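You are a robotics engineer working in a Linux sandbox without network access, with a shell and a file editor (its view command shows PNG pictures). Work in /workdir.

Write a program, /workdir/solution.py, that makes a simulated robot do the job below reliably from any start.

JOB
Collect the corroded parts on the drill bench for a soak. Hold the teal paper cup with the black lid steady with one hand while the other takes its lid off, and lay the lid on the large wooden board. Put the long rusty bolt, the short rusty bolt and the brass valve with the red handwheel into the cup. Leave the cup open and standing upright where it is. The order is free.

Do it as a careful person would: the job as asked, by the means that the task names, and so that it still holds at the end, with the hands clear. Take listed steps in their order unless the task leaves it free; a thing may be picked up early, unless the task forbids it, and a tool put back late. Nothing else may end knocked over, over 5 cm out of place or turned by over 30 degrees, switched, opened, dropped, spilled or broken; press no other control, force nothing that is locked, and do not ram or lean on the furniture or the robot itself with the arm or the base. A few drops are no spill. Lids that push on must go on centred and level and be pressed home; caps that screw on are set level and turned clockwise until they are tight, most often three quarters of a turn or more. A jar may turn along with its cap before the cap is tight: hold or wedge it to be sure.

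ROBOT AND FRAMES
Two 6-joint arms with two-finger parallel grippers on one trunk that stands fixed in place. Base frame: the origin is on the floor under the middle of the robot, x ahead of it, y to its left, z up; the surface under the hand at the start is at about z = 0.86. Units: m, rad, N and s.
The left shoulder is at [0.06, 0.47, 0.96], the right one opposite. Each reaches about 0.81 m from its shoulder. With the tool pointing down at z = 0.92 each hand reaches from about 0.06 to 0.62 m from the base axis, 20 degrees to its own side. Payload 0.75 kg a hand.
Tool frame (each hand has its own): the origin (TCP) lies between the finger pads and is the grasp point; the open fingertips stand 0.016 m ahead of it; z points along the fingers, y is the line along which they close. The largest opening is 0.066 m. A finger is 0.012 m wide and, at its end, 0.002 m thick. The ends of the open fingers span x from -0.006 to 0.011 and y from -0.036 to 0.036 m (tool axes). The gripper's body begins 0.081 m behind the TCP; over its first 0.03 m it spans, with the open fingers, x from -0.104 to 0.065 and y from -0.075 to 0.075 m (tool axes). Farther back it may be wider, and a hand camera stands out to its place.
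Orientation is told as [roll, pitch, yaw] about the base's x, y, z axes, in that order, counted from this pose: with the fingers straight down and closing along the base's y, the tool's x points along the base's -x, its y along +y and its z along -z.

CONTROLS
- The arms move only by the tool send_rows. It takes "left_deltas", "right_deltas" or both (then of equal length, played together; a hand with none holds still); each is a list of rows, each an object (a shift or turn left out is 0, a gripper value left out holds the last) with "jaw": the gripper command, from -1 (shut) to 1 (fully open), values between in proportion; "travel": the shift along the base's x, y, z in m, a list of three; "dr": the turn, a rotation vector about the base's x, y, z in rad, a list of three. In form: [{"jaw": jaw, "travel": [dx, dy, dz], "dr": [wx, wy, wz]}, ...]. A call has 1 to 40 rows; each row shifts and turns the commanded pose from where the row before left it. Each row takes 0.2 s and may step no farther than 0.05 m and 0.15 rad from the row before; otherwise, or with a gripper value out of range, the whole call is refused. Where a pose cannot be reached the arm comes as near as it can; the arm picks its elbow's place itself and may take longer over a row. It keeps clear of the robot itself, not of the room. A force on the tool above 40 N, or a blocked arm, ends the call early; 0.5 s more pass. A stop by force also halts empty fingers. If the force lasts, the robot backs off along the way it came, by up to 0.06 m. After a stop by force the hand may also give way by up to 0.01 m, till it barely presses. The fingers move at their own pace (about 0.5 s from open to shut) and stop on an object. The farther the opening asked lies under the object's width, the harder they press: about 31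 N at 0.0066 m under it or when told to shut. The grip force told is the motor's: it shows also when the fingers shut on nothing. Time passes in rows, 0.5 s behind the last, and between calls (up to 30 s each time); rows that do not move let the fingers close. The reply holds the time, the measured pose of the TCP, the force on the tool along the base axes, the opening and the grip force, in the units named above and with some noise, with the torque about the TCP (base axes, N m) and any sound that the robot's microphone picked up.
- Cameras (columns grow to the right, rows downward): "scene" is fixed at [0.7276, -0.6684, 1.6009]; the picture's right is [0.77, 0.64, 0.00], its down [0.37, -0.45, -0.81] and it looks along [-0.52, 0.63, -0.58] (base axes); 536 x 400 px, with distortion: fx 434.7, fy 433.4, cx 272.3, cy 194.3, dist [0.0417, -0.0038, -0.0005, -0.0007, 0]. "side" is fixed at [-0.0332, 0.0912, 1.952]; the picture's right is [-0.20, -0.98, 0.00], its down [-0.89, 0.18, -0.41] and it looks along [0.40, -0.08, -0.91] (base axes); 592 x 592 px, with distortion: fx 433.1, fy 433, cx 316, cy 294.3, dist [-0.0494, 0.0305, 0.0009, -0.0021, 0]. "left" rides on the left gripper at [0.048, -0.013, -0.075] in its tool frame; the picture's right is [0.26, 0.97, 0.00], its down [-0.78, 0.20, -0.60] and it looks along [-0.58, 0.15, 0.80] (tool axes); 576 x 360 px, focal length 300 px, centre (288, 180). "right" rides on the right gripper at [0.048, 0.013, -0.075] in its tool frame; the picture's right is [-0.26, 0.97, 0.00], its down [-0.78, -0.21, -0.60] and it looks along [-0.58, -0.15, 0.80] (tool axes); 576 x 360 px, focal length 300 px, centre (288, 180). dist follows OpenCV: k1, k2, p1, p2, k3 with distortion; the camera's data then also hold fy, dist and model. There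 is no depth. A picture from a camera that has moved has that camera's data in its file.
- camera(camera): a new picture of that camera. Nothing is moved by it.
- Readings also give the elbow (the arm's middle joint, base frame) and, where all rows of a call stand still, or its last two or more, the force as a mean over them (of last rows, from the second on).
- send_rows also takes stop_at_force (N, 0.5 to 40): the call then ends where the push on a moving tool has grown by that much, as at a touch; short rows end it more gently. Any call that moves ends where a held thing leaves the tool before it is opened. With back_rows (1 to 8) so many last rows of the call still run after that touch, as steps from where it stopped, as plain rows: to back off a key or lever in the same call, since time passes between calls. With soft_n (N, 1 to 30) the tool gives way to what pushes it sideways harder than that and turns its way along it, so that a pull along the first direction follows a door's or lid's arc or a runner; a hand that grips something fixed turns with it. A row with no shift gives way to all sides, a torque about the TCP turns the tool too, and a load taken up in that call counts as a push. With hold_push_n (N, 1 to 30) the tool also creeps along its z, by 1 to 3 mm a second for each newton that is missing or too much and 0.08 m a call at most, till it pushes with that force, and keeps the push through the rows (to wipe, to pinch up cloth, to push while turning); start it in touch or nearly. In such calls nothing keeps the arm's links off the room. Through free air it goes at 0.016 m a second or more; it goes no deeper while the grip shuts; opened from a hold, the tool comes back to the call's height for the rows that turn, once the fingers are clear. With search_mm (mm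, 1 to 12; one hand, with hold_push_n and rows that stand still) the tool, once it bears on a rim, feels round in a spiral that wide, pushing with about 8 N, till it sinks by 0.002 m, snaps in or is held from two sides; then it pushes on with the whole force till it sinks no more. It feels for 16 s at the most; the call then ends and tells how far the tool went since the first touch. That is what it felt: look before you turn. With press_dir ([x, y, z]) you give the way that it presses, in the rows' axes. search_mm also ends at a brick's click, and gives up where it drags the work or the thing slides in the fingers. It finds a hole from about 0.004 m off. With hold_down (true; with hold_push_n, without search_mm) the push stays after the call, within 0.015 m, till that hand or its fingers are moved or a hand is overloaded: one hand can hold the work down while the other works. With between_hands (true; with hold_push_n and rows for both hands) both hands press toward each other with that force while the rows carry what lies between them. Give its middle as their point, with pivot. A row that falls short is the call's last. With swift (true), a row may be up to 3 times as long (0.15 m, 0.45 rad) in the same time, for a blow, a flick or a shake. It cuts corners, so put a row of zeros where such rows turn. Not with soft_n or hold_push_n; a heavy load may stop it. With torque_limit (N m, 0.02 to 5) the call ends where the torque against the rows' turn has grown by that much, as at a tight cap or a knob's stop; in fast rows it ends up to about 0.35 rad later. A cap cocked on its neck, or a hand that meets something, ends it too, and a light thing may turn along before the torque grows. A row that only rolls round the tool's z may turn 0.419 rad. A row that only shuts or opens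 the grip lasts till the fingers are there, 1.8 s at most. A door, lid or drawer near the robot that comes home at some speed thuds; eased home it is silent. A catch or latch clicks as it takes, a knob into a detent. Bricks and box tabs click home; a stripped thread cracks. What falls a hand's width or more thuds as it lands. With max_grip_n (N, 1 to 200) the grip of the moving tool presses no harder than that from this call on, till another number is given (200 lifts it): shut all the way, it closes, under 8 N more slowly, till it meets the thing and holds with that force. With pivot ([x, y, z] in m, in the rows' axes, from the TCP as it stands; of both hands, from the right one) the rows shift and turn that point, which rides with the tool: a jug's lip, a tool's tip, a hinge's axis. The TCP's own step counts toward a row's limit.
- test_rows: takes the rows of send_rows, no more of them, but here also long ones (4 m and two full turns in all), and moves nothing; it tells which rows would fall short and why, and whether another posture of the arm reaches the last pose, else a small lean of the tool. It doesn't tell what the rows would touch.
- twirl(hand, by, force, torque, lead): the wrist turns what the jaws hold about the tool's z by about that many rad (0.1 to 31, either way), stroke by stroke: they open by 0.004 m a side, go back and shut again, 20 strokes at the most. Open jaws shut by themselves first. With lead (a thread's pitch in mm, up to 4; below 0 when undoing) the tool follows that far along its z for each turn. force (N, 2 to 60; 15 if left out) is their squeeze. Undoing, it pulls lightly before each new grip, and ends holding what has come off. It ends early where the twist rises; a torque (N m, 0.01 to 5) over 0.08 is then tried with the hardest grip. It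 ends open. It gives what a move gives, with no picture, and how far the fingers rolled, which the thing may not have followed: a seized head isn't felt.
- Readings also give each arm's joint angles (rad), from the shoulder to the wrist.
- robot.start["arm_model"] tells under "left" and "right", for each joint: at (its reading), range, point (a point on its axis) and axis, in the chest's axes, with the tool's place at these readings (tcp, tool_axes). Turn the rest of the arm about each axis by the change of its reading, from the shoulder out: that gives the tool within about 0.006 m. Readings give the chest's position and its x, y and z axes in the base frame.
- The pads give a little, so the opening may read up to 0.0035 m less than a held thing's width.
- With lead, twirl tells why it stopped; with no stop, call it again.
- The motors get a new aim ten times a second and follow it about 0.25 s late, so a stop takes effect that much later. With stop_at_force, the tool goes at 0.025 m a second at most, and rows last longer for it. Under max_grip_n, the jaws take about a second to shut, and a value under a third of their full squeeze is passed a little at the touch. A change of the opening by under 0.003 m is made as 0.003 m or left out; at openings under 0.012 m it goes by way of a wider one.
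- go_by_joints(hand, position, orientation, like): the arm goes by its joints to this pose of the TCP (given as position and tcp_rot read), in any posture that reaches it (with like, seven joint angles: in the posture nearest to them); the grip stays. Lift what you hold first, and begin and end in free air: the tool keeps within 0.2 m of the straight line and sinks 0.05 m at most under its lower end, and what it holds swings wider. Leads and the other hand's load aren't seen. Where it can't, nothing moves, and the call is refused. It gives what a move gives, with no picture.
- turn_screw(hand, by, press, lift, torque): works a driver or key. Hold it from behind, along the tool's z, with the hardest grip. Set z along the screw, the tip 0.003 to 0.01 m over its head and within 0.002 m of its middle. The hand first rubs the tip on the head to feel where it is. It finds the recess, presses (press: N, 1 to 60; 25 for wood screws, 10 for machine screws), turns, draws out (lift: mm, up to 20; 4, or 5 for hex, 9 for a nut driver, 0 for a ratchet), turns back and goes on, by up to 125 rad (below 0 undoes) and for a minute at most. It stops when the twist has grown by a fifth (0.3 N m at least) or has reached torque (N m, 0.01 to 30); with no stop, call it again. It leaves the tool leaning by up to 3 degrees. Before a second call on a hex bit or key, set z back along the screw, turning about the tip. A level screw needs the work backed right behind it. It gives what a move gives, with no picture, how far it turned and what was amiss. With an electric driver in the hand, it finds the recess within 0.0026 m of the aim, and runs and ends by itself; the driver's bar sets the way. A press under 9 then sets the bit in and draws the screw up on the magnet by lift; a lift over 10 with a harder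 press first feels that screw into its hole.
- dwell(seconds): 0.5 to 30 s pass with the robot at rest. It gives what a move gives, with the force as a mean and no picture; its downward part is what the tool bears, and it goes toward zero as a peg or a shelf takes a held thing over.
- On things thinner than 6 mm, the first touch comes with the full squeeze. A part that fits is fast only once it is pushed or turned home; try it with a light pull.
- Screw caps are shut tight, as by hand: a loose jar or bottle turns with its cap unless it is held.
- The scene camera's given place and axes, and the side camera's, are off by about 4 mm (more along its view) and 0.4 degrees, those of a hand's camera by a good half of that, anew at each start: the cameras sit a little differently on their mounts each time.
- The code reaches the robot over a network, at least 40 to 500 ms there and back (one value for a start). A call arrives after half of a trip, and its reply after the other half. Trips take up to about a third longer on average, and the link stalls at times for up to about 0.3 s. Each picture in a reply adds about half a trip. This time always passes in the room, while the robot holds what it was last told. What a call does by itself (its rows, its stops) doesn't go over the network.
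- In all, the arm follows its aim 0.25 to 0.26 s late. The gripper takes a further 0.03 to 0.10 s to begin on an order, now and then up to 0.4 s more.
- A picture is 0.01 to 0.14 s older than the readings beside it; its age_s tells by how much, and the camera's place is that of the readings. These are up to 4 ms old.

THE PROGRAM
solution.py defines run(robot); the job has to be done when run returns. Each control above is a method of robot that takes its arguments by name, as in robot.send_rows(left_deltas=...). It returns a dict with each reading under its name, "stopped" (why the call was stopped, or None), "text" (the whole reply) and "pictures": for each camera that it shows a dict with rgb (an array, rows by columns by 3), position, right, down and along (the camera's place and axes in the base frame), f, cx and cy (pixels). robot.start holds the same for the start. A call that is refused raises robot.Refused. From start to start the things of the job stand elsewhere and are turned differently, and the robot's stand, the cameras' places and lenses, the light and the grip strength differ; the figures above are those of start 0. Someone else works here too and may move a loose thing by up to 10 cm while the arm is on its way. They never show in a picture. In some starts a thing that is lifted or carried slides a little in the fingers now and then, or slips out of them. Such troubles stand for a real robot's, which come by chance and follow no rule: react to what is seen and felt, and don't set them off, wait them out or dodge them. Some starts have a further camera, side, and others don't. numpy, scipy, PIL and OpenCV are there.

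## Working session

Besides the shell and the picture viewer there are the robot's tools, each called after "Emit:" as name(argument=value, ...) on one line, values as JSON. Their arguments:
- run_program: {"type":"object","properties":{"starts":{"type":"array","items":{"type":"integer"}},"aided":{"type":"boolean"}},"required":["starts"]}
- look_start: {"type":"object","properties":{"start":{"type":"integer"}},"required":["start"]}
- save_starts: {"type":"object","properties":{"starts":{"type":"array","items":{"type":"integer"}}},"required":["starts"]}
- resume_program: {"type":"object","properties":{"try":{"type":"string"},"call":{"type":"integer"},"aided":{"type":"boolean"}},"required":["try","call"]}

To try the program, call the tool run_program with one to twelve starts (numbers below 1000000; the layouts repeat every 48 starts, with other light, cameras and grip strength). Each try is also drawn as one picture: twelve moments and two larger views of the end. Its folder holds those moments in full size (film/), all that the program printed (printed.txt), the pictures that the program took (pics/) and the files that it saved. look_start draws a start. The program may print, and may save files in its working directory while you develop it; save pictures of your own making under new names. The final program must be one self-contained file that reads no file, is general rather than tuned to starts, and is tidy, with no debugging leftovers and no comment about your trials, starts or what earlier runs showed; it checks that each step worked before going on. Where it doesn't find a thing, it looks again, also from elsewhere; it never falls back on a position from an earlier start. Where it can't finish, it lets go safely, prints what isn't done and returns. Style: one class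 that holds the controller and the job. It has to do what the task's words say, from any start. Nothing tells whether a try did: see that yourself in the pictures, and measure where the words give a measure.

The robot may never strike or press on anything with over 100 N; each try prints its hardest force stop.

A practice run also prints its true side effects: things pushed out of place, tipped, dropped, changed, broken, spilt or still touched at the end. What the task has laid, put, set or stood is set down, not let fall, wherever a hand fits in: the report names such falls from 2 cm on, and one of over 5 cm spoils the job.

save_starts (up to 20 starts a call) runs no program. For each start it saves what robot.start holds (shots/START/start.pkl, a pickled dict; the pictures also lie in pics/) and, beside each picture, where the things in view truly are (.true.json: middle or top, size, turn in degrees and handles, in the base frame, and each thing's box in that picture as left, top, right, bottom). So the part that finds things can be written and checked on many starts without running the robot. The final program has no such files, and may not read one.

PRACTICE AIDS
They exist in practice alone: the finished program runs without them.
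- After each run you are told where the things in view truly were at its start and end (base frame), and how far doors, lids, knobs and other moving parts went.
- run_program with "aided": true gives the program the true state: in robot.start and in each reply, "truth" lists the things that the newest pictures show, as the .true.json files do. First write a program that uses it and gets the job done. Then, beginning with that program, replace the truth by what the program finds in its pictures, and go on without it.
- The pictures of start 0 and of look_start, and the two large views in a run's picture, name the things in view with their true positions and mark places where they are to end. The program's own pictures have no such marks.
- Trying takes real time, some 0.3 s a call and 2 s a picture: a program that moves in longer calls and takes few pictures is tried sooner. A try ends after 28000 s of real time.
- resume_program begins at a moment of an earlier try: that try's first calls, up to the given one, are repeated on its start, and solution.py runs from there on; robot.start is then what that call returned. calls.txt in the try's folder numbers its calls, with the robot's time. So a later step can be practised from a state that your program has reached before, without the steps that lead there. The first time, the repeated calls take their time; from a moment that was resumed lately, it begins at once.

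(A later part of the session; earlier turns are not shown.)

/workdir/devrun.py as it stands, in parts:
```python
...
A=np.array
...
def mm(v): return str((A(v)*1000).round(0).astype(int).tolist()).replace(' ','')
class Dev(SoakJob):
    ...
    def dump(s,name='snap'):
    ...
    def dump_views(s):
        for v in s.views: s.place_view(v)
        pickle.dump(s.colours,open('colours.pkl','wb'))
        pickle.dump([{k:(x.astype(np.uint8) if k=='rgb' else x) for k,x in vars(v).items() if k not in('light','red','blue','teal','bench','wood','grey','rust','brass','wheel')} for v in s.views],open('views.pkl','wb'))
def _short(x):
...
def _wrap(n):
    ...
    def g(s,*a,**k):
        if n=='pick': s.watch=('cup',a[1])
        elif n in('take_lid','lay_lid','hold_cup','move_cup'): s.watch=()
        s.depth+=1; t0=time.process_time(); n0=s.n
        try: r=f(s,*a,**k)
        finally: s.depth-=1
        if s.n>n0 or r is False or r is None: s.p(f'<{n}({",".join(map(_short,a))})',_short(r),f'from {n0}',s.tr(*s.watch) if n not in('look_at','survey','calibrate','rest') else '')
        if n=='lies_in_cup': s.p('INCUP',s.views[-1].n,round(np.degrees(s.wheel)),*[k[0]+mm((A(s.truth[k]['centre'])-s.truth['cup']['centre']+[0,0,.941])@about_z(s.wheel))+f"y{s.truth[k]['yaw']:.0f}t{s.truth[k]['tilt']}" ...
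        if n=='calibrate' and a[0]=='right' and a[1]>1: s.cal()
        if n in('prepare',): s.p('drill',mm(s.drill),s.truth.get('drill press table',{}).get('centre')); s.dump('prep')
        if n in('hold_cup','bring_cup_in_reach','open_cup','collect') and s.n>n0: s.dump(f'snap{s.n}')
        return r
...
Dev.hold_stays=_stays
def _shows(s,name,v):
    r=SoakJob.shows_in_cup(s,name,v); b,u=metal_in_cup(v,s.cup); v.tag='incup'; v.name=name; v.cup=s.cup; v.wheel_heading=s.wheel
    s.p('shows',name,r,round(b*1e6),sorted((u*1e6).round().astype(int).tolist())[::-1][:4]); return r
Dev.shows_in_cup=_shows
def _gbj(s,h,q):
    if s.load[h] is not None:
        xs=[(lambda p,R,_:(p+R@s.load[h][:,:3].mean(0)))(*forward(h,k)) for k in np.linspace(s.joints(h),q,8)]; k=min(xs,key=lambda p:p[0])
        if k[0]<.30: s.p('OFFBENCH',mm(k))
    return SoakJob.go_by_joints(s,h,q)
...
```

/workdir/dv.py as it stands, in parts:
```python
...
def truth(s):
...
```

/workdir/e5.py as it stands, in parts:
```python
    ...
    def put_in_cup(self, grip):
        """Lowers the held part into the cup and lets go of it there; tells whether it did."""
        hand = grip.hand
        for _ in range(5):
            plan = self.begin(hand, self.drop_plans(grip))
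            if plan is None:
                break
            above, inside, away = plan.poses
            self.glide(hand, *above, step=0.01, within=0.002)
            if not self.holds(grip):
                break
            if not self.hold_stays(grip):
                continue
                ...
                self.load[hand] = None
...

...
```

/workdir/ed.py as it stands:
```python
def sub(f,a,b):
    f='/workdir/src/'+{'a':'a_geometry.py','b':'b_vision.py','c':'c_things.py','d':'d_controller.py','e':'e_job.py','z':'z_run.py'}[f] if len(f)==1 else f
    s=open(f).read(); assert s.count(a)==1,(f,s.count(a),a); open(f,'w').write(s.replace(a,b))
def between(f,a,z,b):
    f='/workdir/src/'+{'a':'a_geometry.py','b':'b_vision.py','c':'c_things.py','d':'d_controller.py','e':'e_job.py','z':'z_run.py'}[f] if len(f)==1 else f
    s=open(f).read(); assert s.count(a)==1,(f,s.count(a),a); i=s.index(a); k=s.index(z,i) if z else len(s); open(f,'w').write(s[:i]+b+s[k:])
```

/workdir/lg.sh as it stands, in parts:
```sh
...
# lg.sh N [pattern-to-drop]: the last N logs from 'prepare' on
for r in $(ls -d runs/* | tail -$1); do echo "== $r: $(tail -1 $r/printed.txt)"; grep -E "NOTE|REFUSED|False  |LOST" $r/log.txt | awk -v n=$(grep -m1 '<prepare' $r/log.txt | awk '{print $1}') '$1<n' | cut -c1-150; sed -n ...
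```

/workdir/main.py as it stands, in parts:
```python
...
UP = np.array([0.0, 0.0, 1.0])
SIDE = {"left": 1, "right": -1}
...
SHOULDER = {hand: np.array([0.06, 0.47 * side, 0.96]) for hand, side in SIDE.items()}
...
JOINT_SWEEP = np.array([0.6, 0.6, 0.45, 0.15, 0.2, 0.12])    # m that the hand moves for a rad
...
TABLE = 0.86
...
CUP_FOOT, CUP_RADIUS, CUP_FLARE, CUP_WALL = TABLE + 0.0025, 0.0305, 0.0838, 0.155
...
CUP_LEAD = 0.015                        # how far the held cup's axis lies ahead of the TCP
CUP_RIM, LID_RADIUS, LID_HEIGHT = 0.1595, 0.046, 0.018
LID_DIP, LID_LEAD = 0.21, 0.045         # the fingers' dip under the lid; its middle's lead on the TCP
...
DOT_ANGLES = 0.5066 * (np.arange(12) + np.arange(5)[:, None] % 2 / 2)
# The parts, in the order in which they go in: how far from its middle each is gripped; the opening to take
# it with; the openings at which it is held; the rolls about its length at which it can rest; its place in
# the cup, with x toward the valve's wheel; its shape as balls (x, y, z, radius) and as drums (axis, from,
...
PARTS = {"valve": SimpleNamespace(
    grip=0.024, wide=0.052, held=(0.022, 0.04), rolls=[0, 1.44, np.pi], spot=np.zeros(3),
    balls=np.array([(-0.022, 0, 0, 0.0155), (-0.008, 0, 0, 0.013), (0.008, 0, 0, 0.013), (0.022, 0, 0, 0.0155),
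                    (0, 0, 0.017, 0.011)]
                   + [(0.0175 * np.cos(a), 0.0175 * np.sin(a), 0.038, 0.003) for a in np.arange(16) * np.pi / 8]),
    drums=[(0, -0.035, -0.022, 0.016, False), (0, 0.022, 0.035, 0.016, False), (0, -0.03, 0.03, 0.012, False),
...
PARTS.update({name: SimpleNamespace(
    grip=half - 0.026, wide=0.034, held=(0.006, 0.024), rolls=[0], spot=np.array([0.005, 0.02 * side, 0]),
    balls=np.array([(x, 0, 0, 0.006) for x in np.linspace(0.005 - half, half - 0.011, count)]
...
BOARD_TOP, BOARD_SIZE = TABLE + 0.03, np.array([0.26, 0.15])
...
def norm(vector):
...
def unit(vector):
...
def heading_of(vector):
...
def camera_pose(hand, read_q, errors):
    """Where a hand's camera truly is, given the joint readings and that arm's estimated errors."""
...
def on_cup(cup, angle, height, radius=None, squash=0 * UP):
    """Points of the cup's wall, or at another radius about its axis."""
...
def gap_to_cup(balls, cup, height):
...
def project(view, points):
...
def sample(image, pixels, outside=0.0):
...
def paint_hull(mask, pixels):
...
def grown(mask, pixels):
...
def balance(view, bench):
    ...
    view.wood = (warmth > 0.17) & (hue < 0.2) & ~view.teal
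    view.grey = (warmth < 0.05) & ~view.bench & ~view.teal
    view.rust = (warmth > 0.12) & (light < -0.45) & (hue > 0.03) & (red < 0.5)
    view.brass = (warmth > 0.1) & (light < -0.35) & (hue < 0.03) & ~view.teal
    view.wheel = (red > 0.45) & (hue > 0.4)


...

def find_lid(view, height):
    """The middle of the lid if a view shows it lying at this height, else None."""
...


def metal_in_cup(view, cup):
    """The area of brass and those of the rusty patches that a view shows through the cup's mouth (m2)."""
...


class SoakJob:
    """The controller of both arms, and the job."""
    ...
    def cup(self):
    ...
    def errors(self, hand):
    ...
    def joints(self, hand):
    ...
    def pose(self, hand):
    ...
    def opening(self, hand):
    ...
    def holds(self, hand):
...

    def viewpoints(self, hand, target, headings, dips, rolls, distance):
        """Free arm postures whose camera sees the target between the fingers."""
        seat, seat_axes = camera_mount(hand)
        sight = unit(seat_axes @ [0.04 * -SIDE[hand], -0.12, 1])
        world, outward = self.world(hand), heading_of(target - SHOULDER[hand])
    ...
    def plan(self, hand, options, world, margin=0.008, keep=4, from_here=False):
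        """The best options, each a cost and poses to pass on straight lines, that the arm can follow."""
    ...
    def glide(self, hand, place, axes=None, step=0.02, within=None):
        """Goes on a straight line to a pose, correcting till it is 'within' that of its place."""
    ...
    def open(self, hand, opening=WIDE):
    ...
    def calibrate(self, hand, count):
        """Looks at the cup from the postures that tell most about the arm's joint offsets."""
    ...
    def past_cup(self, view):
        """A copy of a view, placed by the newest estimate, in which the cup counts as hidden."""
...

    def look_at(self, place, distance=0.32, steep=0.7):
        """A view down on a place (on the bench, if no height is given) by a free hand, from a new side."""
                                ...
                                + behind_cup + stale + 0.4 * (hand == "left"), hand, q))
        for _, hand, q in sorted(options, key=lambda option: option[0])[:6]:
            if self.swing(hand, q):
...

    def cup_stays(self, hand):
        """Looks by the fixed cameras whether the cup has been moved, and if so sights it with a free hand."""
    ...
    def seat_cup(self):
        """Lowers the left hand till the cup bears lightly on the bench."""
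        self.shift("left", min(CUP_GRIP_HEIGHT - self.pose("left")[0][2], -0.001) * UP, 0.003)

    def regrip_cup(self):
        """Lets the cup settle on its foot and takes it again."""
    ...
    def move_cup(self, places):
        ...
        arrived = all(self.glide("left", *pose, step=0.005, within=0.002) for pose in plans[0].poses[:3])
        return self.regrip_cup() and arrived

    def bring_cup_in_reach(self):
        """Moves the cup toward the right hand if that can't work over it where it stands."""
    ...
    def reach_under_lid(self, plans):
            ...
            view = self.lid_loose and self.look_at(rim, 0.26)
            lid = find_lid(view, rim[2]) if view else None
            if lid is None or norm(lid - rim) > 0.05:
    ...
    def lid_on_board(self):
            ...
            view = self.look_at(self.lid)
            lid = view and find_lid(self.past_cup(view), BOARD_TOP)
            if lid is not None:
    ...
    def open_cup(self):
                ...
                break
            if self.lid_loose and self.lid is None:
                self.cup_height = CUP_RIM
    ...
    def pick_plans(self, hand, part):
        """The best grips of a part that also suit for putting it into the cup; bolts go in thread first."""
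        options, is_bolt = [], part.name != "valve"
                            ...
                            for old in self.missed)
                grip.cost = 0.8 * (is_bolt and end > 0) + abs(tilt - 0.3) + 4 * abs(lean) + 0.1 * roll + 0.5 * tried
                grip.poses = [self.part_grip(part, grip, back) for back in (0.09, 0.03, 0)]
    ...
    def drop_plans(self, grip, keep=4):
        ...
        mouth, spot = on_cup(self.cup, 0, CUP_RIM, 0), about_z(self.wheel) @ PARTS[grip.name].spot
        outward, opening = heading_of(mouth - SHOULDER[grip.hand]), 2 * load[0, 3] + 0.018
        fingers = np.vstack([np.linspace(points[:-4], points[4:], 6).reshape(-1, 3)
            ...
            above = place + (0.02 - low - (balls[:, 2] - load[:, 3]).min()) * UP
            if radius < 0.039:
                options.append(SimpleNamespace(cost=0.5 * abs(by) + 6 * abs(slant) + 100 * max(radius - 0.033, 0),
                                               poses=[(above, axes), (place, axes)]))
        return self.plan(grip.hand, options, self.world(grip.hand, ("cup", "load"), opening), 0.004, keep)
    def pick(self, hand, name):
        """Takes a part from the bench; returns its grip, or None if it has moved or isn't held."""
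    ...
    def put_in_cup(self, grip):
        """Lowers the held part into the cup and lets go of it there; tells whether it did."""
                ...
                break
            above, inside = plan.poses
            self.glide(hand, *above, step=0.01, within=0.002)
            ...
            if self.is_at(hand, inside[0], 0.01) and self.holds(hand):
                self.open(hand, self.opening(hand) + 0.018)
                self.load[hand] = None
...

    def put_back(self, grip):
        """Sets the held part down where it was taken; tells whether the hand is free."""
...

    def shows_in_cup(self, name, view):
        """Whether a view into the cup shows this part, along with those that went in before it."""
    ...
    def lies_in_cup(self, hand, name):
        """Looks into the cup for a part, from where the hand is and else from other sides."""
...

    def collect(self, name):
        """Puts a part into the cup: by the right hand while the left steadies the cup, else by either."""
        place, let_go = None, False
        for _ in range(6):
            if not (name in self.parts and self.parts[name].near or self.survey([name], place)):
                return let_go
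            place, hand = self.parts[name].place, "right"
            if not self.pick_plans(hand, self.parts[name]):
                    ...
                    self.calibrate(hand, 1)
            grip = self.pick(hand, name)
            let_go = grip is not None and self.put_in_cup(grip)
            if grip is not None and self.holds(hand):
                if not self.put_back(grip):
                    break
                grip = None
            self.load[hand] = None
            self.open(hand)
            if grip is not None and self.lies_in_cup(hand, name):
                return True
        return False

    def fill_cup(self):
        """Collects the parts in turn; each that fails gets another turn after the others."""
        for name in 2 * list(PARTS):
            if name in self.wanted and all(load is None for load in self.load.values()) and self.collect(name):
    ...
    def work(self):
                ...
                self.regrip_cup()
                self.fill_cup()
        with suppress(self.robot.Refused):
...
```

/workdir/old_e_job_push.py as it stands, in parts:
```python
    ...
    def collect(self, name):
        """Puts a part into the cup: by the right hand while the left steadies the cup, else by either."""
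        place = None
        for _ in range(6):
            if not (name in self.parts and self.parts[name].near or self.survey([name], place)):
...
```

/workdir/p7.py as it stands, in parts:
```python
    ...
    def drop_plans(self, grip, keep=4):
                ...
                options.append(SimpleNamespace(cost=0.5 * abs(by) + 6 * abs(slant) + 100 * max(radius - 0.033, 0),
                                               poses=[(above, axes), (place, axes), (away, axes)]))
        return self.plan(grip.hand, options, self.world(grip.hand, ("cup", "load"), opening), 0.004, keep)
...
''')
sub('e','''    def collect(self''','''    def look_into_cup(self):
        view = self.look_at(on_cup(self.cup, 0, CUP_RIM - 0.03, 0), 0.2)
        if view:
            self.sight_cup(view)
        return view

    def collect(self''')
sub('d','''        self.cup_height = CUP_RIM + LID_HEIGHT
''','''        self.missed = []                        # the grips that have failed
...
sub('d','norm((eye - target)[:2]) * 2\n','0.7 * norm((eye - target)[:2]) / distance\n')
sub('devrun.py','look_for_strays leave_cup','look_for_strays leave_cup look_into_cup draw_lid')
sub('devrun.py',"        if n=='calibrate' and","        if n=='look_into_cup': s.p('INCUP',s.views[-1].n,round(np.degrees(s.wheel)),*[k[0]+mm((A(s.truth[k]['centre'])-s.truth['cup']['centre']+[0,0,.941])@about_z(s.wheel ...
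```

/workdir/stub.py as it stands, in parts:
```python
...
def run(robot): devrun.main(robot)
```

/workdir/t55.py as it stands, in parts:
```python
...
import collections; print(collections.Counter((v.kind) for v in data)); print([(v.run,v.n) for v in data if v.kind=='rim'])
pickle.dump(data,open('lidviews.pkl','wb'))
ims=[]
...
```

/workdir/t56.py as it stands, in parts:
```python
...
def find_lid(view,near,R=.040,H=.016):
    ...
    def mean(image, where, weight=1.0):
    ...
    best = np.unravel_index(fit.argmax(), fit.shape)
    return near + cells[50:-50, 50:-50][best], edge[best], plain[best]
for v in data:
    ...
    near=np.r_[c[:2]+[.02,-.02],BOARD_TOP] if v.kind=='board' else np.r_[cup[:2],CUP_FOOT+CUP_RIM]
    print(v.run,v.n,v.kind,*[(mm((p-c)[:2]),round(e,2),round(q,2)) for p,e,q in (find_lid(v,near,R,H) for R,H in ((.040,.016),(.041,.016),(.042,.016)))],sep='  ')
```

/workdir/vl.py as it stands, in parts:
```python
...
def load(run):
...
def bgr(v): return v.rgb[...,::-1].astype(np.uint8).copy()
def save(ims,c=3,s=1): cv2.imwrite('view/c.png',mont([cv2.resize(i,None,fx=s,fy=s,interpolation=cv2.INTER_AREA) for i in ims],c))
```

```bash
cd /workdir && python - <<'E'
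s=open('t56.py').read()
s=s.replace("    return near + cells[50:-50, 50:-50][best], edge[best], plain[best]","""    w=view.red-view.blue
    paper=mean(sample((w<-.1)&(view.light>-.25)&~view.teal,pixels),np.abs(radius-.040)<.002)
    return near + cells[50:-50, 50:-50][best], edge[best], plain[best], paper[best], mean(sample(view.light,pixels),top)[best], mean(sample(w,pixels),top)[best]""")
s=s[:s.index("    print(v.run")]+"""    p,*f=find_lid(v,near,.041)
    if f[0]>.6 and f[1]>.45: print(v.run[:3],v.n,v.kind,np.round(f,2))
"""
open('t56.py','w').write(s)
E
python t56.py | paste - - 
```

```text
044 232 board [ 0.87  0.82  0.   -1.16 -0.26]	044 384 board [ 0.81  0.85  0.   -1.33 -0.25]
044 293 board [ 0.82  0.81  0.   -1.16 -0.26]	044 376 board [ 0.8   0.76  0.   -1.27 -0.25]
053 256 board [ 0.91  0.81  0.   -1.09 -0.24]	053 235 board [ 0.88  0.84 -0.   -0.89 -0.26]
053 311 board [ 0.87  0.88  0.   -1.28 -0.25]	053 248 board [ 0.88  0.8   0.   -1.07 -0.25]
055 126 board [ 0.84  0.87  0.   -1.03 -0.25]	055 125 board [ 0.85  0.7   0.   -1.24 -0.24]
055 246 board [ 0.9   0.69  0.   -1.14 -0.25]	055 116 board [ 0.81  0.83  0.   -1.27 -0.24]
055 124 board [ 0.83  0.82  0.   -1.2  -0.24]	055 116 rim [ 0.88  0.85  0.   -1.23 -0.25]
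055 135 rim [ 0.9   0.85  0.06 -0.54 -0.27]	055 138 rim [ 0.94  0.89  0.05 -0.41 -0.27]
055 141 rim [ 0.91  0.84  0.   -0.75 -0.27]	055 145 rim [ 0.89  0.88  0.12 -0.3  -0.28]
055 150 rim [ 0.89  0.81  0.   -0.95 -0.26]	055 153 rim [ 0.88  0.81  0.   -0.95 -0.26]
055 156 rim [ 0.87  0.83  0.   -0.94 -0.26]	051 123 old [ 0.91  0.86  0.18 -0.72 -0.26]
052 116 old [ 0.79  0.63  0.66 -0.48 -0.11]	052 119 old [ 0.7   0.71  0.67 -0.41 -0.1 ]
052 123 old [ 0.71  0.51  0.67 -0.26 -0.14]	052 126 old [ 0.7   0.49  0.62 -0.25 -0.14]
052 129 old [ 0.69  0.52  0.69 -0.27 -0.13]	052 135 old [ 0.71  0.5   0.6  -0.25 -0.14]
052 138 old [ 0.7   0.49  0.66 -0.25 -0.14]	052 141 old [ 0.71  0.5   0.71 -0.26 -0.14]
052 144 old [ 0.72  0.61  0.43 -0.53 -0.11]	052 147 old [ 0.62  0.64  0.66 -0.55 -0.1 ]
052 150 old [ 0.77  0.72  0.56 -0.67 -0.1 ]	052 153 old [ 0.76  0.72  0.54 -0.67 -0.1 ]
052 156 old [ 0.77  0.71  0.48 -0.66 -0.1 ]	052 159 old [ 0.78  0.71  0.53 -0.67 -0.1 ]
052 162 old [ 0.76  0.73  0.54 -0.66 -0.1 ]	052 165 old [ 0.77  0.72  0.47 -0.65 -0.1 ]
052 168 old [ 0.69  0.51  0.69 -0.26 -0.13]	052 171 old [ 0.74  0.62  0.6  -0.54 -0.11]
052 174 old [ 0.61  0.65  0.64 -0.55 -0.11]	052 177 old [ 0.66  0.62  0.57 -0.53 -0.11]
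052 180 old [ 0.67  0.66  0.7  -0.54 -0.11]	052 183 old [ 0.63  0.66  0.66 -0.54 -0.11]
052 186 old [ 0.65  0.65  0.67 -0.55 -0.1 ]	052 189 old [ 0.66  0.63  0.56 -0.54 -0.11]
055 198 open [ 0.84  0.5   0.58 -0.79 -0.09]	
```

```bash
cd /workdir && cat > p8.py <<'E'
from ed import *
between('c','def find_lid(view, height):','def metal_in_cup','''def find_lid(view, near):
    """The middle of the lid if a view shows it lying within 6 cm of a place, else None.

    It is told by the round edge of its top and by that top being smooth and colder in colour than paper.
    """
    cells = 0.001 * np.dstack(np.mgrid[-110:111, -110:111, :1])
    pixels = project(view, near + cells + LID_HEIGHT * UP)
    rise = np.array(np.gradient(sample(view.light, pixels)))
    rise /= np.hypot(np.hypot(*rise), 0.03)
    radius, (x, y, _) = norm(cells[60:-60, 60:-60]), np.moveaxis(unit(cells[60:-60, 60:-60]), -1, 0)

    def mean(image, where, weight=1.0):
        return cv2.filter2D(image.astype(float), -1, weight * where / where.sum())[50:-50, 50:-50]

    ring = np.abs(radius - LID_TOP) < 0.001
    edge = mean(rise[0] ** 2, ring, x * x) + mean(rise[0] * rise[1], ring, 2 * x * y) + mean(rise[1] ** 2, ring, y * y)
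    plain = mean(sample(view.cold, pixels) * (1 - np.sum(rise ** 2, 0)), radius < LID_TOP - 0.005)
    best = np.unravel_index((edge + 2 * plain).argmax(), edge.shape)
    return near + cells[50:-50, 50:-50][best] if edge[best] > 0.6 and plain[best] > 0.45 else None


''')
sub('a','CUP_RIM, LID_RADIUS, LID_HEIGHT = 0.1595, 0.046, 0.018','CUP_RIM, LID_RADIUS, LID_TOP, LID_HEIGHT = 0.1595, 0.046, 0.041, 0.017')
sub('b','''    view.grey = ''','''    view.cold = (warmth < -0.18) & ~view.teal
    view.grey = ''')
sub('devrun.py',"'grey','rust'","'grey','cold','rust'")
E
python p8.py; cat > t56.py <<'E'
from vl import *
data=pickle.load(open('lidviews.pkl','rb'))
for v in data: v.cold=(v.red-v.blue<-.18)&~v.teal
for run in glob.glob(f'runs/05[12]*'):
    for v in load(run[5:]):
        if v.hand=='right' and 'lid' in v.truth and v.place[2]>1.18 and norm(A(v.truth['lid']['centre'])-v.place)<.33: v.kind='old'; v.run=run[5:]; data.append(v)
C=[]
for run in ('055_start104','055_start107','055_start124','055_start131','055_start132','055_start133'):
    for v in load(run):
        if getattr(v,'tag','')=='incup': v.kind='open'; v.run=run; data.append(v); C.append(v)
pickle.dump(C,open('incup.pkl','wb'))
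out=[]
for v in data:
    c=A(v.truth['lid']['centre']); cup=A(v.truth['cup']['centre'])
    near=np.r_[c[:2]+[.02,-.02],BOARD_TOP] if v.kind=='board' else np.r_[cup[:2],CUP_FOOT+CUP_RIM]
    p=find_lid(v,near); out.append(v.kind[:2]+(mm((p-c)[:2]) if p is not None else '-'))
print(*out)
ims=[]
for v in C:
    m=project(v,on_cup(v.cup,0,CUP_RIM,0)); 
    if not(0<m[0]<576 and 0<m[1]<400): continue
    i=bgr(v); i=(255*(i/255.)**.7).astype(np.uint8); k=i.copy()//2
    w=v.red-v.blue; h=v.red+v.blue
    k[(w>.12)&(h>.03)&(v.red<.5)]=(255,255,0); k[v.brass]=(0,255,255); k[v.wheel]=(0,0,255)
    for p in project(v,on_cup(v.cup,np.arange(32)*np.pi/16,CUP_RIM,.04)): cv2.circle(k,(int(p[0]),int(p[1])),1,(0,255,0),-1)
    o=[cv2.getRectSubPix(cv2.copyMakeBorder(x,0,100,0,0,0),(170,170),(float(m[0]),float(m[1]))) for x in (i,k)]
    cv2.putText(o[0],f'{v.run[-3:]} {v.n}',(3,14),0,.5,(0,255,255),1); ims.append(np.hstack(o))
save(ims,4,.85)
E
python t56.py
```

```text
bo[2,-3] bo[1,-8] bo[3,-4] bo[4,-4] bo[-1,3] bo[2,-4] bo[1,-7] bo[4,-3] bo[5,4] bo[2,6] bo[3,6] bo[-2,7] bo[5,3] ri[0,-4] ri[-2,-4] ri[-2,-4] ri[-1,-4] ri[-2,-4] ri[-2,-5] ri[-2,-6] ri[-2,-6] ol[-3,2] ol- ol- ol- ol- ol- ol- ol- ol- ol- ol- ol- ol- ol- ol- ol- ol- ol- ol- ol- ol- ol- ol- ol- ol- ol- op- op- op- op- op- op- op- op- op- op- op- op- op- op- op- op- op- op- op- op- op- op- op- op- op- op- op- op- op- op- op- op- op- op-
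```

View /workdir/view/c.png

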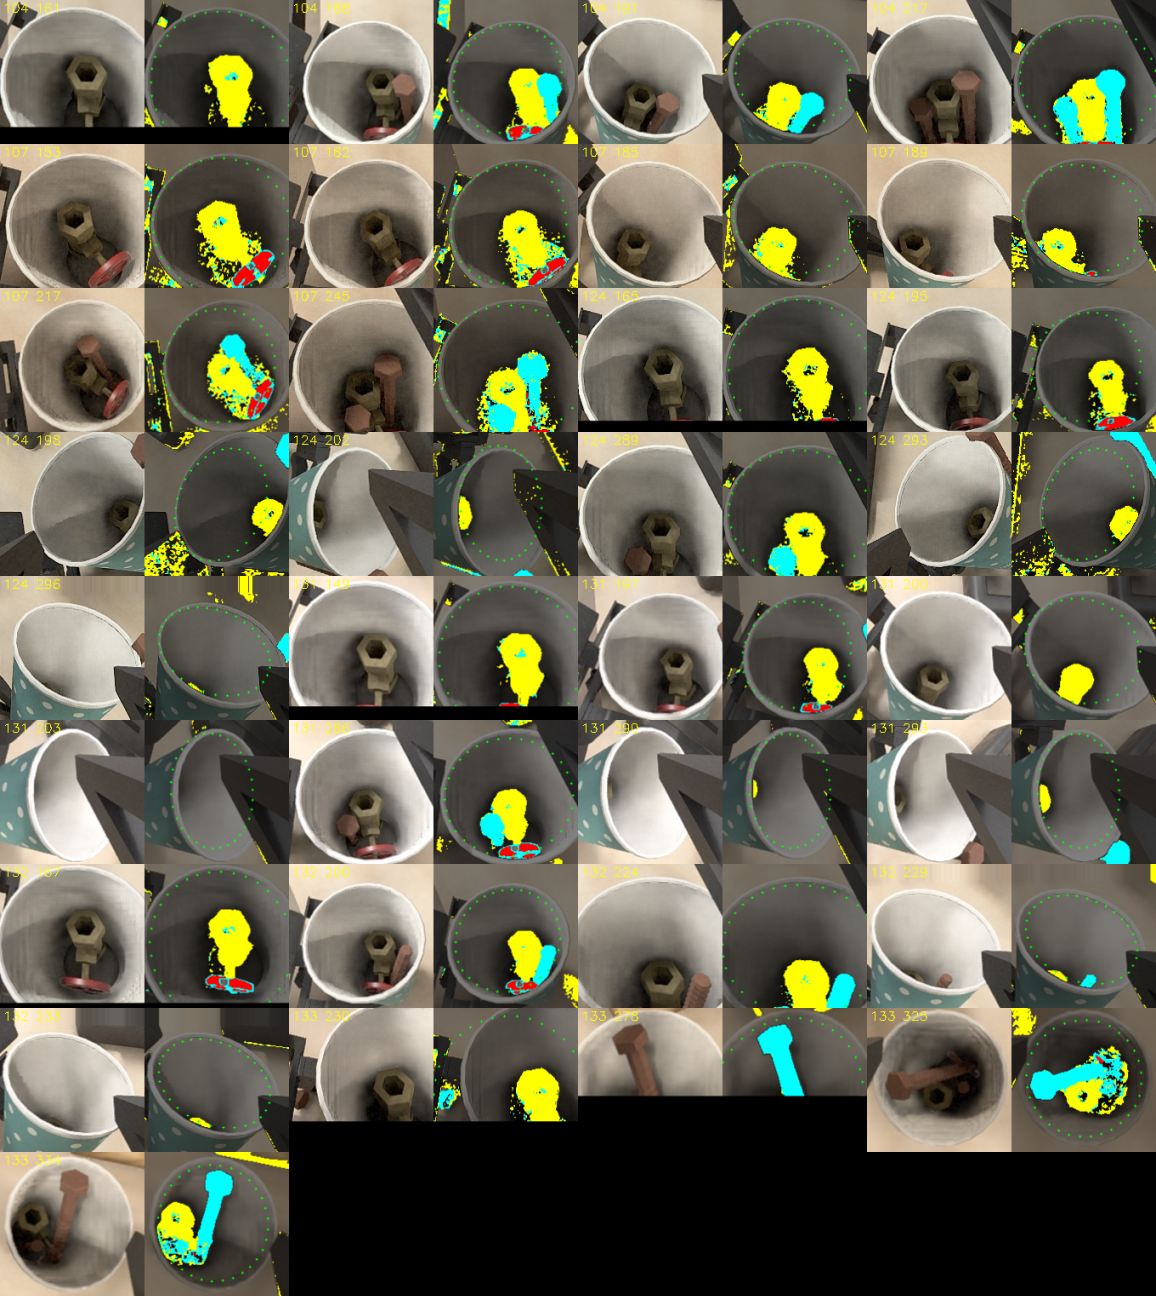

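```bash
cd /workdir && sed -n '/^153 /,/^246 /p' runs/055_start107/log.txt | cut -c1-190 | grep -vE "notice [a-z]* w0.[0-9]*$|<look_at|<rest|<collect|<lies"; sed -n '/^165 /,/^226 /p' runs/055_start132/log.txt | cut -c1-190 | grep -E "pick|hover|INCUP|put_in"; grep -E "pick|hover|INCUP|put_in" runs/055_start104/log.txt | cut -c1-190
```

```text
153   233   shows valve True 399 [3, 3, 3, 2]
153   233  INCUP 153 -96 v[-4,1,933]y84t85
159   246   notice right w0.076 l:[-1,-6]-0d f0.93m0.06b0.07c0.77
162   249   notice right w0.076 l:[-1,-6]-0d f0.94m0.04b0.06c0.92
165   255   inhand long bolt send_rows [-31,-3,19] op 0.0109 32.9 dip 75 xup -0.25 t 2
166   256   closed r [382,-57,878] F [14. 14.  0.] op 0.0109 32.4 cup[399,165,941]y58t0 long bolt[376,-22,868]y104t2
168   261  <pick(right,long bolt) {end=0.00 roll=0.00 tilt=0.25 lean=0.00} from 153 cup[399,165,941]y58t0 long bolt[400,-63,954]y104t3
177   275   hover long bolt 7 dip 19.0 q [51. 46. 25.] F 11.0
180   284   NOTE send_rows  ['heard: thud']
180   284  <put_in_cup({end=0.00 roll=0.00 tilt=0.25 lean=0.00}) True from 168 cup[400,165,941]y58t1 long bolt[513,90,921]y25t111
182   285   shows long bolt False 374 [26, 10, 5, 4]
185   289    notice right w0.076 l:[-2,-3]1d f0.93m0.07b0.07c0.90
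185   289   shows long bolt False 30 [1]
189   296    notice right w0.080 l:[-3,-3]2d f0.91m0.07b0.06c0.93
189   296   shows long bolt False 167 [1, 1, 1, 1]
189   296  INCUP 189 -96 v[-3,0,919]y89t85 l[102,73,868]y62t3
194   305   notice right w0.080 l:[-5,-6]-1d f0.85m0.02b0.10c0.71
198   310   notice right w0.080 l:[-5,-6]1d f0.96m0.03b0.09c0.85
203   319   inhand long bolt send_rows [-28,-1,28] op 0.0116 33.1 dip 61 xup -0.48 t 3
204   320   closed r [442,22,879] F [-16. -15.   2.] op 0.0116 32.8 cup[400,165,941]y58t0 long bolt[460,55,868]y63t3
206   324  <pick(right,long bolt) {end=0.00 roll=0.00 tilt=0.50 lean=0.00} from 189 cup[400,165,941]y58t0 long bolt[448,-7,947]y62t3
212   338   hover long bolt 4 dip 32.0 q [ 41. -22.  35.] F 8.0
215   346  <put_in_cup({end=0.00 roll=0.00 tilt=0.50 lean=0.00}) True from 206 cup[400,165,941]y58t0 long bolt[416,174,920]y-100t79
217   348   shows long bolt True 474 [158, 35, 32, 11]
217   348  INCUP 217 -96 v[-3,0,911]y96t85 l[-11,15,920]y-100t79
223   360   notice right w0.080 s:[-4,-2]0d f0.61m0.02b0.03c0.20
226   364   notice right w0.080 s:[-5,-1]-1d f0.96m0.03b0.09c0.90
228   368   inhand short bolt send_rows [-17,3,14] op 0.0109 32.8 dip 75 xup -0.25 t 3
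229   370   closed r [421,-122,878] F [1. 3. 9.] op 0.0109 33.0 cup[400,165,941]y58t0 short bolt[441,-124,868]y-13t3
231   374  <pick(right,short bolt) {end=0.00 roll=0.00 tilt=0.25 lean=0.00} from 217 cup[400,165,941]y58t0 short bolt[439,-130,954]y-13t4
240   384   hover short bolt 5 dip 19.0 q [59. 69. 31.] F 27.0
242   389   NOTE send_rows  ['heard: thud']
243   391  <put_in_cup({end=0.00 roll=0.00 tilt=0.25 lean=0.00}) True from 231 cup[400,165,941]y58t0 short bolt[386,161,905]y13t91
245   393   shows short bolt True 334 [326, 199, 12, 9]
245   393  INCUP 245 -96 v[-3,0,910]y96t85 l[-10,15,920]y-99t79 s[6,-13,905]y15t91
254   406   sight left True False [398,162,941] [-0.   0.1] cup[400,165,941]y58t0
254   406  <release_cup() None from 250 cup[400,165,941]y58t0 short bolt[386,161,905]y9t90
255   406  sight left True False [398,162,941] [-0.   0.1] cup[400,165,941]y58t0
260   415 <leave_cup() True from 245 cup[400,165,941]y58t0 short bolt[386,161,905]y9t90
260   415 END [] cpu22 cup[400,165,941]y58t0 lid[634,34,898]y35t0 valve[400,168,910]y96t85 long bolt[416,173,920]y-99t79 short bolt[386,161,905]y9t90
165   255  <put_in_cup({end=0.00 roll=0.00 tilt=0.25 lean=0.00}) True from 148 cup[415,138,941]y171t0 valve[416,140,928]y-120t85
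167   256  INCUP 167 -109 v[-3,0,925]y-123t85
185   290  <pick(right,long bolt) {end=3.14 roll=0.00 tilt=0.50 lean=0.17} from 167 cup[414,138,941]y171t0 long bolt[449,-39,942]y-63t22
193   304   hover long bolt 4 dip 29.0 q [51. 31. 34.] F 27.0
198   315  <put_in_cup({end=3.14 roll=0.00 tilt=0.50 lean=0.17}) True from 185 cup[414,138,941]y172t0 long bolt[430,127,921]y-1t76
200   317  INCUP 200 -109 v[-3,1,913]y-124t85 l[6,19,921]y-1t76
212   339  <pick(right,short bolt) {end=0.00 roll=0.00 tilt=0.00 lean=0.00} from 200 cup[414,137,941]y172t0 short bolt[414,-102,957]y-62t4
219   348   hover short bolt 5 dip 6.0 q [ 76. 140.  22.] F 10.0
222   355  <put_in_cup({end=0.00 roll=0.00 tilt=0.00 lean=0.00}) True from 212 cup[414,137,941]y172t0 short bolt[394,138,905]y72t97
233   367  INCUP 233 -109 v[-3,1,911]y-124t85 l[6,16,921]y0t78 s[6,-19,905]y73t97
144   260  <pick(right,valve) {end=3.14 roll=0.00 tilt=0.25 lean=0.00} from 132 cup[333,147,942]y68t1 valve[317,-337,976]y17t1
154   273   hover valve 6 dip 19.0 q [59. 69. 32.] F 23.0
159   284  <put_in_cup({end=3.14 roll=0.00 tilt=0.25 lean=0.00}) True from 144 cup[333,147,941]y69t0 valve[334,149,932]y-139t86
161   286  INCUP 161 -91 v[-2,1,931]y-136t86
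176   314  <pick(right,long bolt) {end=0.00 roll=0.00 tilt=0.25 lean=0.00} from 161 cup[333,146,941]y69t0 long bolt[280,-142,954]y61t3
183   324   hover long bolt 9 dip 19.0 q [60. 67. 36.] F 12.0
186   334  <put_in_cup({end=0.00 roll=0.00 tilt=0.25 lean=0.00}) True from 176 cup[333,146,941]y69t0 long bolt[356,145,920]y-112t81
191   340  INCUP 191 -91 v[-3,0,918]y-107t85 l[1,22,920]y-111t81
204   365  <pick(right,short bolt) {end=0.00 roll=0.00 tilt=0.25 lean=0.00} from 191 cup[334,146,941]y69t0 short bolt[408,-166,956]y12t4
211   375   hover short bolt 6 dip 20.0 q [73. 79. 30.] F 12.0
215   385  <put_in_cup({end=0.00 roll=0.00 tilt=0.25 lean=0.00}) True from 204 cup[334,146,941]y70t0 short bolt[315,149,905]y-85t75
217   387  INCUP 217 -91 v[-3,0,912]y-98t85 l[-4,20,920]y-90t76 s[-3,-19,905]y-85t75
```

```bash
cd /workdir && for r in runs/05[35]*; do grep -A1 "closed l" $r/log.txt | grep -vE "^--" | sed -E 's/ +/ /g; s/ lid\[.*//; s/ F \[[^]]*\]//; s/ from [0-9]+//' | paste - - | grep -v bolt | awk -v r=${r: -3} '{print r,$0}' | cut -c1-160; done
```

```text
102  74 97 closed l [370,202,889] op 0.0581 12.2 cup[384,196,941]y80t0	 75 98 <hold_cup() True cup[384,196,941]y80t0
102  84 111 closed l [349,164,889] op 0.0583 11.4 cup[362,159,941]y80t1	 85 112 <regrip_cup() True cup[361,158,941]y80t1
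102 136 185 closed l [348,158,888] op 0.0581 12.0 cup[361,152,941]y79t0	137 186 <regrip_cup() True cup[361,152,941]y79t0
102 272 370 closed l [371,200,885] op 0.0637 11.9 cup[385,193,941]y77t0	273 371 <regrip_cup() True cup[385,191,941]y76t0
103  77 108 closed l [446,92,890] op 0.0585 11.4 cup[453,84,944]y-112t1	 78 109 <hold_cup() True cup[453,85,941]y-112t0
103 122 187 closed l [444,93,885] op 0.0573 12.0 cup[453,85,941]y-112t0	123 188 <regrip_cup() True cup[453,85,942]y-112t0
106  68 88 closed l [446,321,887] op 0.0585 12.6 cup[453,321,941]y45t0	 69 89 <hold_cup() True cup[453,321,941]y45t0
106  81 110 closed l [446,130,887] op 0.0585 11.8 cup[456,130,941]y46t0	 82 110 <regrip_cup() True cup[456,130,942]y46t0
106 131 183 closed l [446,132,887] op 0.0581 12.0 cup[456,131,941]y46t0	132 184 <regrip_cup() True cup[456,131,941]y46t0
106 331 453 closed l [447,131,887] op 0.064 13.4 cup[458,129,941]y50t0	332 454 <hold_cup() True cup[458,129,941]y50t0
106 343 474 closed l [446,320,885] op 0.0636 13.4 cup[455,318,941]y50t0	344 475 <regrip_cup() True cup[455,318,941]y50t0
113  67 91 closed l [514,319,889] op 0.0592 12.2 cup[522,319,941]y134t0	 68 92 <hold_cup() True cup[523,319,941]y134t0
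113  77 111 closed l [466,100,889] op 0.0561 12.2 cup[480,101,943]y134t0	 78 112 <regrip_cup() True cup[480,101,943]y135t1
113 123 179 closed l [467,99,888] op 0.0563 12.2 cup[480,99,941]y135t0	124 180 <regrip_cup() True cup[480,99,941]y135t0
113 268 376 closed l [476,94,887] op 0.065 13.5 cup[483,97,941]y135t0	269 376 <hold_cup() True cup[483,97,941]y135t0
113 282 399 closed l [514,318,887] op 0.065 13.8 cup[521,321,941]y135t0	283 400 <regrip_cup() True cup[521,321,941]y135t0
104  80 142 closed l [322,157,888] op 0.0588 11.3 cup[331,149,943]y68t0	 81 143 <hold_cup() True cup[332,149,941]y68t0
104 131 235 closed l [322,158,887] op 0.058 11.5 cup[333,149,943]y69t0	132 236 <regrip_cup() True cup[333,149,942]y69t1
107  74 108 closed l [382,177,889] op 0.0578 11.6 cup[398,171,942]y60t0	 75 110 <hold_cup() True cup[398,170,943]y60t1
107 121 182 closed l [382,175,887] op 0.0581 11.5 cup[398,169,941]y59t0	122 183 <regrip_cup() True cup[398,168,941]y59t0
124  70 88 closed l [470,133,888] op 0.0593 10.8 cup[484,121,941]y-72t0	 71 89 <hold_cup() True cup[484,121,941]y-72t0
124  80 100 closed l [445,126,887] op 0.0591 11.3 cup[459,114,942]y-74t0	 81 101 <regrip_cup() True cup[458,114,941]y-73t0
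124 130 168 closed l [443,125,885] op 0.0577 11.5 cup[458,113,942]y-74t0	131 169 <regrip_cup() True cup[458,113,943]y-73t1
124 372 451 closed l [469,134,885] op 0.0614 12.4 cup[487,118,942]y-73t0	373 452 <regrip_cup() True cup[487,118,941]y-73t0
131  74 119 closed l [375,134,888] op 0.0582 13.7 cup[391,121,941]y110t0	 75 120 <hold_cup() True cup[391,120,941]y110t0
131 121 198 closed l [377,133,885] op 0.0577 13.2 cup[392,119,941]y110t0	122 200 <regrip_cup() True cup[393,119,941]y110t0
132  67 103 closed l [431,175,888] op 0.0578 12.8 cup[439,166,941]y171t0	 68 104 <hold_cup() True cup[439,165,941]y171t0
132  76 117 closed l [405,149,887] op 0.0578 12.1 cup[414,139,941]y171t0	 77 118 <regrip_cup() True cup[414,140,941]y171t0
132 129 198 closed l [405,147,886] op 0.0578 11.7 cup[414,137,943]y171t0	130 199 <regrip_cup() True cup[414,137,944]y171t1
132 305 466 closed l [431,174,886] op 0.0634 12.0 cup[441,163,942]y171t0	306 467 <regrip_cup() True cup[441,163,941]y171t0
133  68 119 closed l [425,379,889] op 0.0589 11.2 cup[435,378,941]y-96t0	 69 120 <hold_cup() True cup[435,378,941]y-96t0
133  84 156 closed l [329,135,885] op 0.0566 12.2 cup[341,124,943]y-130t0	 85 157 <regrip_cup() True cup[343,125,944]y-130t1
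133 160 279 closed l [333,136,887] op 0.057 11.7 cup[346,124,943]y-129t0	161 280 <regrip_cup() True cup[349,125,945]y-128t1
133 353 582 closed l [344,125,888] op 0.0646 12.4 cup[355,116,941]y-119t0	354 583 <hold_cup() True cup[356,116,941]y-119t0
133 367 611 closed l [426,379,885] op 0.0635 13.3 cup[441,377,941]y-83t0	368 612 <regrip_cup() True cup[441,377,941]y-83t0
```

```bash
cd /workdir && cat > p8.py <<'E'
from ed import *
sub('a','grip=half - 0.026, wide=0.034','grip=0.005, wide=0.034')
sub('a',"how far from its middle each is gripped; the opening to take\n# it with;","how far from its middle each is gripped; the opening to take\n# and to release it with;")
sub('b','''    view.rust = (warmth > 0.12) & (light < -0.45) & (hue > 0.03) & (red < 0.5)
''','''    view.brown = (warmth > 0.12) & (hue > 0.03) & (red < 0.5)
    view.rust = view.brown & (light < -0.45)
''')
sub('devrun.py',"'cold','rust'","'cold','brown','rust'")
between('c','def metal_in_cup',None,'''def through_mouth(view, cup):
    """The pixels that look into the cup, and the area that each covers there (m2)."""
    mouth = on_cup(cup, np.arange(16) * np.pi / 8, CUP_RIM, 0.04)
    depth = (on_cup(cup, 0, CUP_RIM / 2, 0) - view.place) @ view.axes[:, 2]
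    return paint_hull(np.zeros_like(view.hidden), project(view, mouth)) > view.hidden, (depth / view.lens[0, 0]) ** 2


def count_in_cup(view, cup):
    """How many valves and how many bolts a view shows in the cup."""
    inside, area = through_mouth(view, cup)
    rust = cv2.morphologyEx(np.uint8(inside & view.brown & ~grown(view.wheel, 3)), cv2.MORPH_OPEN, np.ones((3, 3)))
    sizes = area * cv2.connectedComponentsWithStats(rust, connectivity=4)[2][1:, 4]
    return int(area * np.sum(inside & view.brass) > 0.0002), np.sum(sizes > 0.00005)
''')
sub('d','''    def viewpoints(self, hand, target, headings, dips, rolls, distance):
        """Free arm postures whose camera sees the target between the fingers."""''','''    def viewpoints(self, hand, target, headings, dips, rolls, distance, low=False):
        """Free arm postures whose camera sees the target between the fingertips, or low in its picture."""''')
sub('d','sight = unit(seat_axes @ [0.04 * -SIDE[hand], -0.12, 1])','sight = unit(seat_axes @ ([0.1 * -SIDE[hand], 0.25, 1] if low else [0.04 * -SIDE[hand], -0.12, 1]))')
between('d','    def look_at(self','''        for _, hand, q in sorted(options''','''    def look_at(self, place, distance=0.32, plumb=False):
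        """A view down on a place (on the bench, if no height is given) by a free hand, from a new side."""
        target, options = np.r_[place, TABLE][:3], []
        dips, weight = ((1.25, 1.4, 1.55), 6) if plumb else ((0.9, 1.1, 1.4), 0.7)
        for hand in ("right",) if self.cup_held else SIDE:
            for q in self.viewpoints(hand, target, (-0.6, 0, 0.6), dips, (-2.4, -1.5, 0, 1.5, 2.4), distance, plumb):
                eye = camera_pose(hand, q - self.errors(hand)[:6], self.errors(hand))[0]
                sight = np.c_[np.linspace(eye, target, 12), np.full(12, 0.04)]
                behind_cup = gap_to_cup(sight, self.cup, CUP_RIM) < 0
                stale = any(norm(view.place - eye) < 0.05 for view in self.views[-8:])
                options.append((norm((q - self.joints(hand)) * JOINT_SWEEP) + behind_cup + stale + 0.4 * (hand == "left")
                                + weight * norm((eye - target)[:2]) / distance, hand, q))
''')
between('e','    def shows_in_cup','    def collect(','''    def lies_in_cup(self, name):
        """Looks down into the cup, from up to three sides, for a part beside those that are in it already."""
        bolts = sum(other != "valve" and (other == name or other not in self.wanted) for other in PARTS)
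        for _ in range(3):
            view = self.look_into_cup()
            valves_seen, bolts_seen = count_in_cup(view, self.cup) if view else (0, 0)
            if valves_seen if name == "valve" else bolts_seen >= bolts:
                return True
        return False

''')
sub('e','''        place, let_go = None, False
''','''        place = None
''')
sub('e','                return let_go\n','                return self.lies_in_cup(name)\n')
between('e','''            grip = self.pick(hand, name)
''','''    def fill_cup''','''            grip = self.pick(hand, name)
            lost_or_in = grip is not None and (self.put_in_cup(grip) or not self.holds(hand))
            if not (grip is None or lost_or_in or self.put_back(grip)):
                break
            self.load[hand] = None
            self.open(hand)
            if lost_or_in and self.lies_in_cup(name):
                return True
        return False

''')
sub('e','''        """The best grips of a part that also suit for putting it into the cup; bolts go in thread first."""''',
'''        """The best grips of a part that also suit for the cup; a bolt goes head first, lest it hang on a finger."""''')
sub('e','0.8 * (is_bolt and end > 0)','0.8 * (is_bolt and end == 0)')
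sub('e','outward, opening = heading_of(mouth - SHOULDER[grip.hand]), 2 * load[0, 3] + 0.018','outward, opening = heading_of(mouth - SHOULDER[grip.hand]), PARTS[grip.name].wide')
sub('e','''            if radius < 0.039:''','''            away = place + 0.003 * UP - 0.04 * axes[:, 2]
            if radius < 0.039:''')
sub('e','poses=[(above, axes), (place, axes)]))','poses=[(above, axes), (place, axes), (away, axes)]))')
sub('e','above, inside = plan.poses','above, inside, away = plan.poses')
between('e','''                self.open(hand, self.opening(hand) + 0.018)''','''    def put_back''','''                self.open(hand, PARTS[grip.name].wide)
                if grip.name == "valve":
                    self.wheel = heading_of(inside[1] @ grip.hold[1][:, 2])
                self.glide(hand, *away, step=0.006)
                return True
            self.glide(hand, *above, step=0.01)
        return False

''')
sub('e','''    def cup_stays(self, hand):''','''    def look_into_cup(self):
        return self.look_at(on_cup(self.cup, 0, CUP_RIM / 2, 0), 0.24, plumb=True)

    def cup_is_open(self):
        view = self.look_into_cup()
        return view is not None and view.cold[through_mouth(view, self.cup)[0]].mean() < 0.3

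    def cup_stays(self, hand):''')
sub('e','CUP_GRIP_HEIGHT - self.pose("left")[0][2], -0.001)','CUP_GRIP_HEIGHT - self.pose("left")[0][2], -0.0025)')
sub('e','lid = find_lid(view, rim[2]) if view else None','lid = find_lid(view, rim) if view else None')
sub('e','lid = view and find_lid(self.past_cup(view), BOARD_TOP)','lid = view and find_lid(view, self.lid)')
sub('e','if self.lid_loose and self.lid is None:','if self.lid_loose and self.lid is None and self.cup_is_open():')
sub('e','''                self.regrip_cup()
                self.fill_cup()''','''                self.fill_cup()''')
sub('e','''        for name in 2 * list(PARTS):''','''        self.regrip_cup()
        self.calibrate("right", 1)
        for name in 2 * list(PARTS):''')
between('devrun.py','def _shows(','def _gbj(','''def _into(s):
    v=SoakJob.look_into_cup(s)
    if v: v.tag='incup'; v.cup=s.cup; v.wheel_heading=s.wheel; s.p('shows',v.camera,*count_in_cup(v,s.cup),mm(v.place-on_cup(s.cup,0,CUP_RIM,0)),'cold',v.cold[through_mouth(v,s.cup)[0]].mean().round(2))
    return v
Dev.look_into_cup=_into
''')
sub('devrun.py',"k==a[1] or k not in s.wanted","k==a[0] or k not in s.wanted")
E
python p8.py && python -c "import devrun" && cat > t57.py <<'E'
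from vl import *
C=pickle.load(open('incup.pkl','rb'))
for v in C:
    w=v.red-v.blue; v.brown=(w>.12)&(v.red+v.blue>.03)&(v.red<.5); m=through_mouth(v,v.cup)[0]
    print(v.run[-3:],v.n,*count_in_cup(v,v.cup),round(v.cold[m].mean(),2) if m.any() else None,end=' | ')
for v in pickle.load(open('lidviews.pkl','rb')):
    if v.kind=='rim':
        c=v.truth['cup']['centre']; m=through_mouth(v,np.r_[c[:2],CUP_FOOT,0,0])[0]; print(round((v.red-v.blue<-.18)[m].mean(),2),m.sum(),end=' ; ')
E
python t57.py
```

```text
104 161 1 0 0.19 | 104 188 1 0 0.04 | 104 191 0 1 0.17 | 104 217 1 3 0.01 | 107 153 1 0 0.04 | 107 182 1 0 0.0 | 107 185 0 0 0.04 | 107 189 0 0 0.16 | 107 217 1 1 0.02 | 107 245 1 2 0.0 | 124 165 1 0 0.27 | 124 195 0 0 0.05 | 124 198 0 0 0.05 | 124 202 0 0 0.21 | 124 289 1 1 0.05 | 124 293 0 0 0.19 | 124 296 0 0 0.32 | 131 149 1 0 0.34 | 131 197 0 0 0.03 | 131 200 0 0 0.26 | 131 203 0 0 0.52 | 131 286 0 1 0.26 | 131 290 0 0 0.45 | 131 293 0 0 0.3 | 132 167 1 0 0.43 | 132 200 1 1 0.25 | 132 224 0 1 0.28 | 132 229 0 1 0.38 | 132 233 0 0 0.22 | 133 230 1 0 0.21 | 133 278 0 1 0.49 | 133 319 0 0 None | 133 325 1 2 0.07 | 133 334 1 2 0.31 | 0.81 3676 ; 0.89 1559 ; 0.87 155 ; 0.88 1797 ; 0.86 209 ; 0.8 2860 ; 0.81 2873 ; 0.81 2937 ; 
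```

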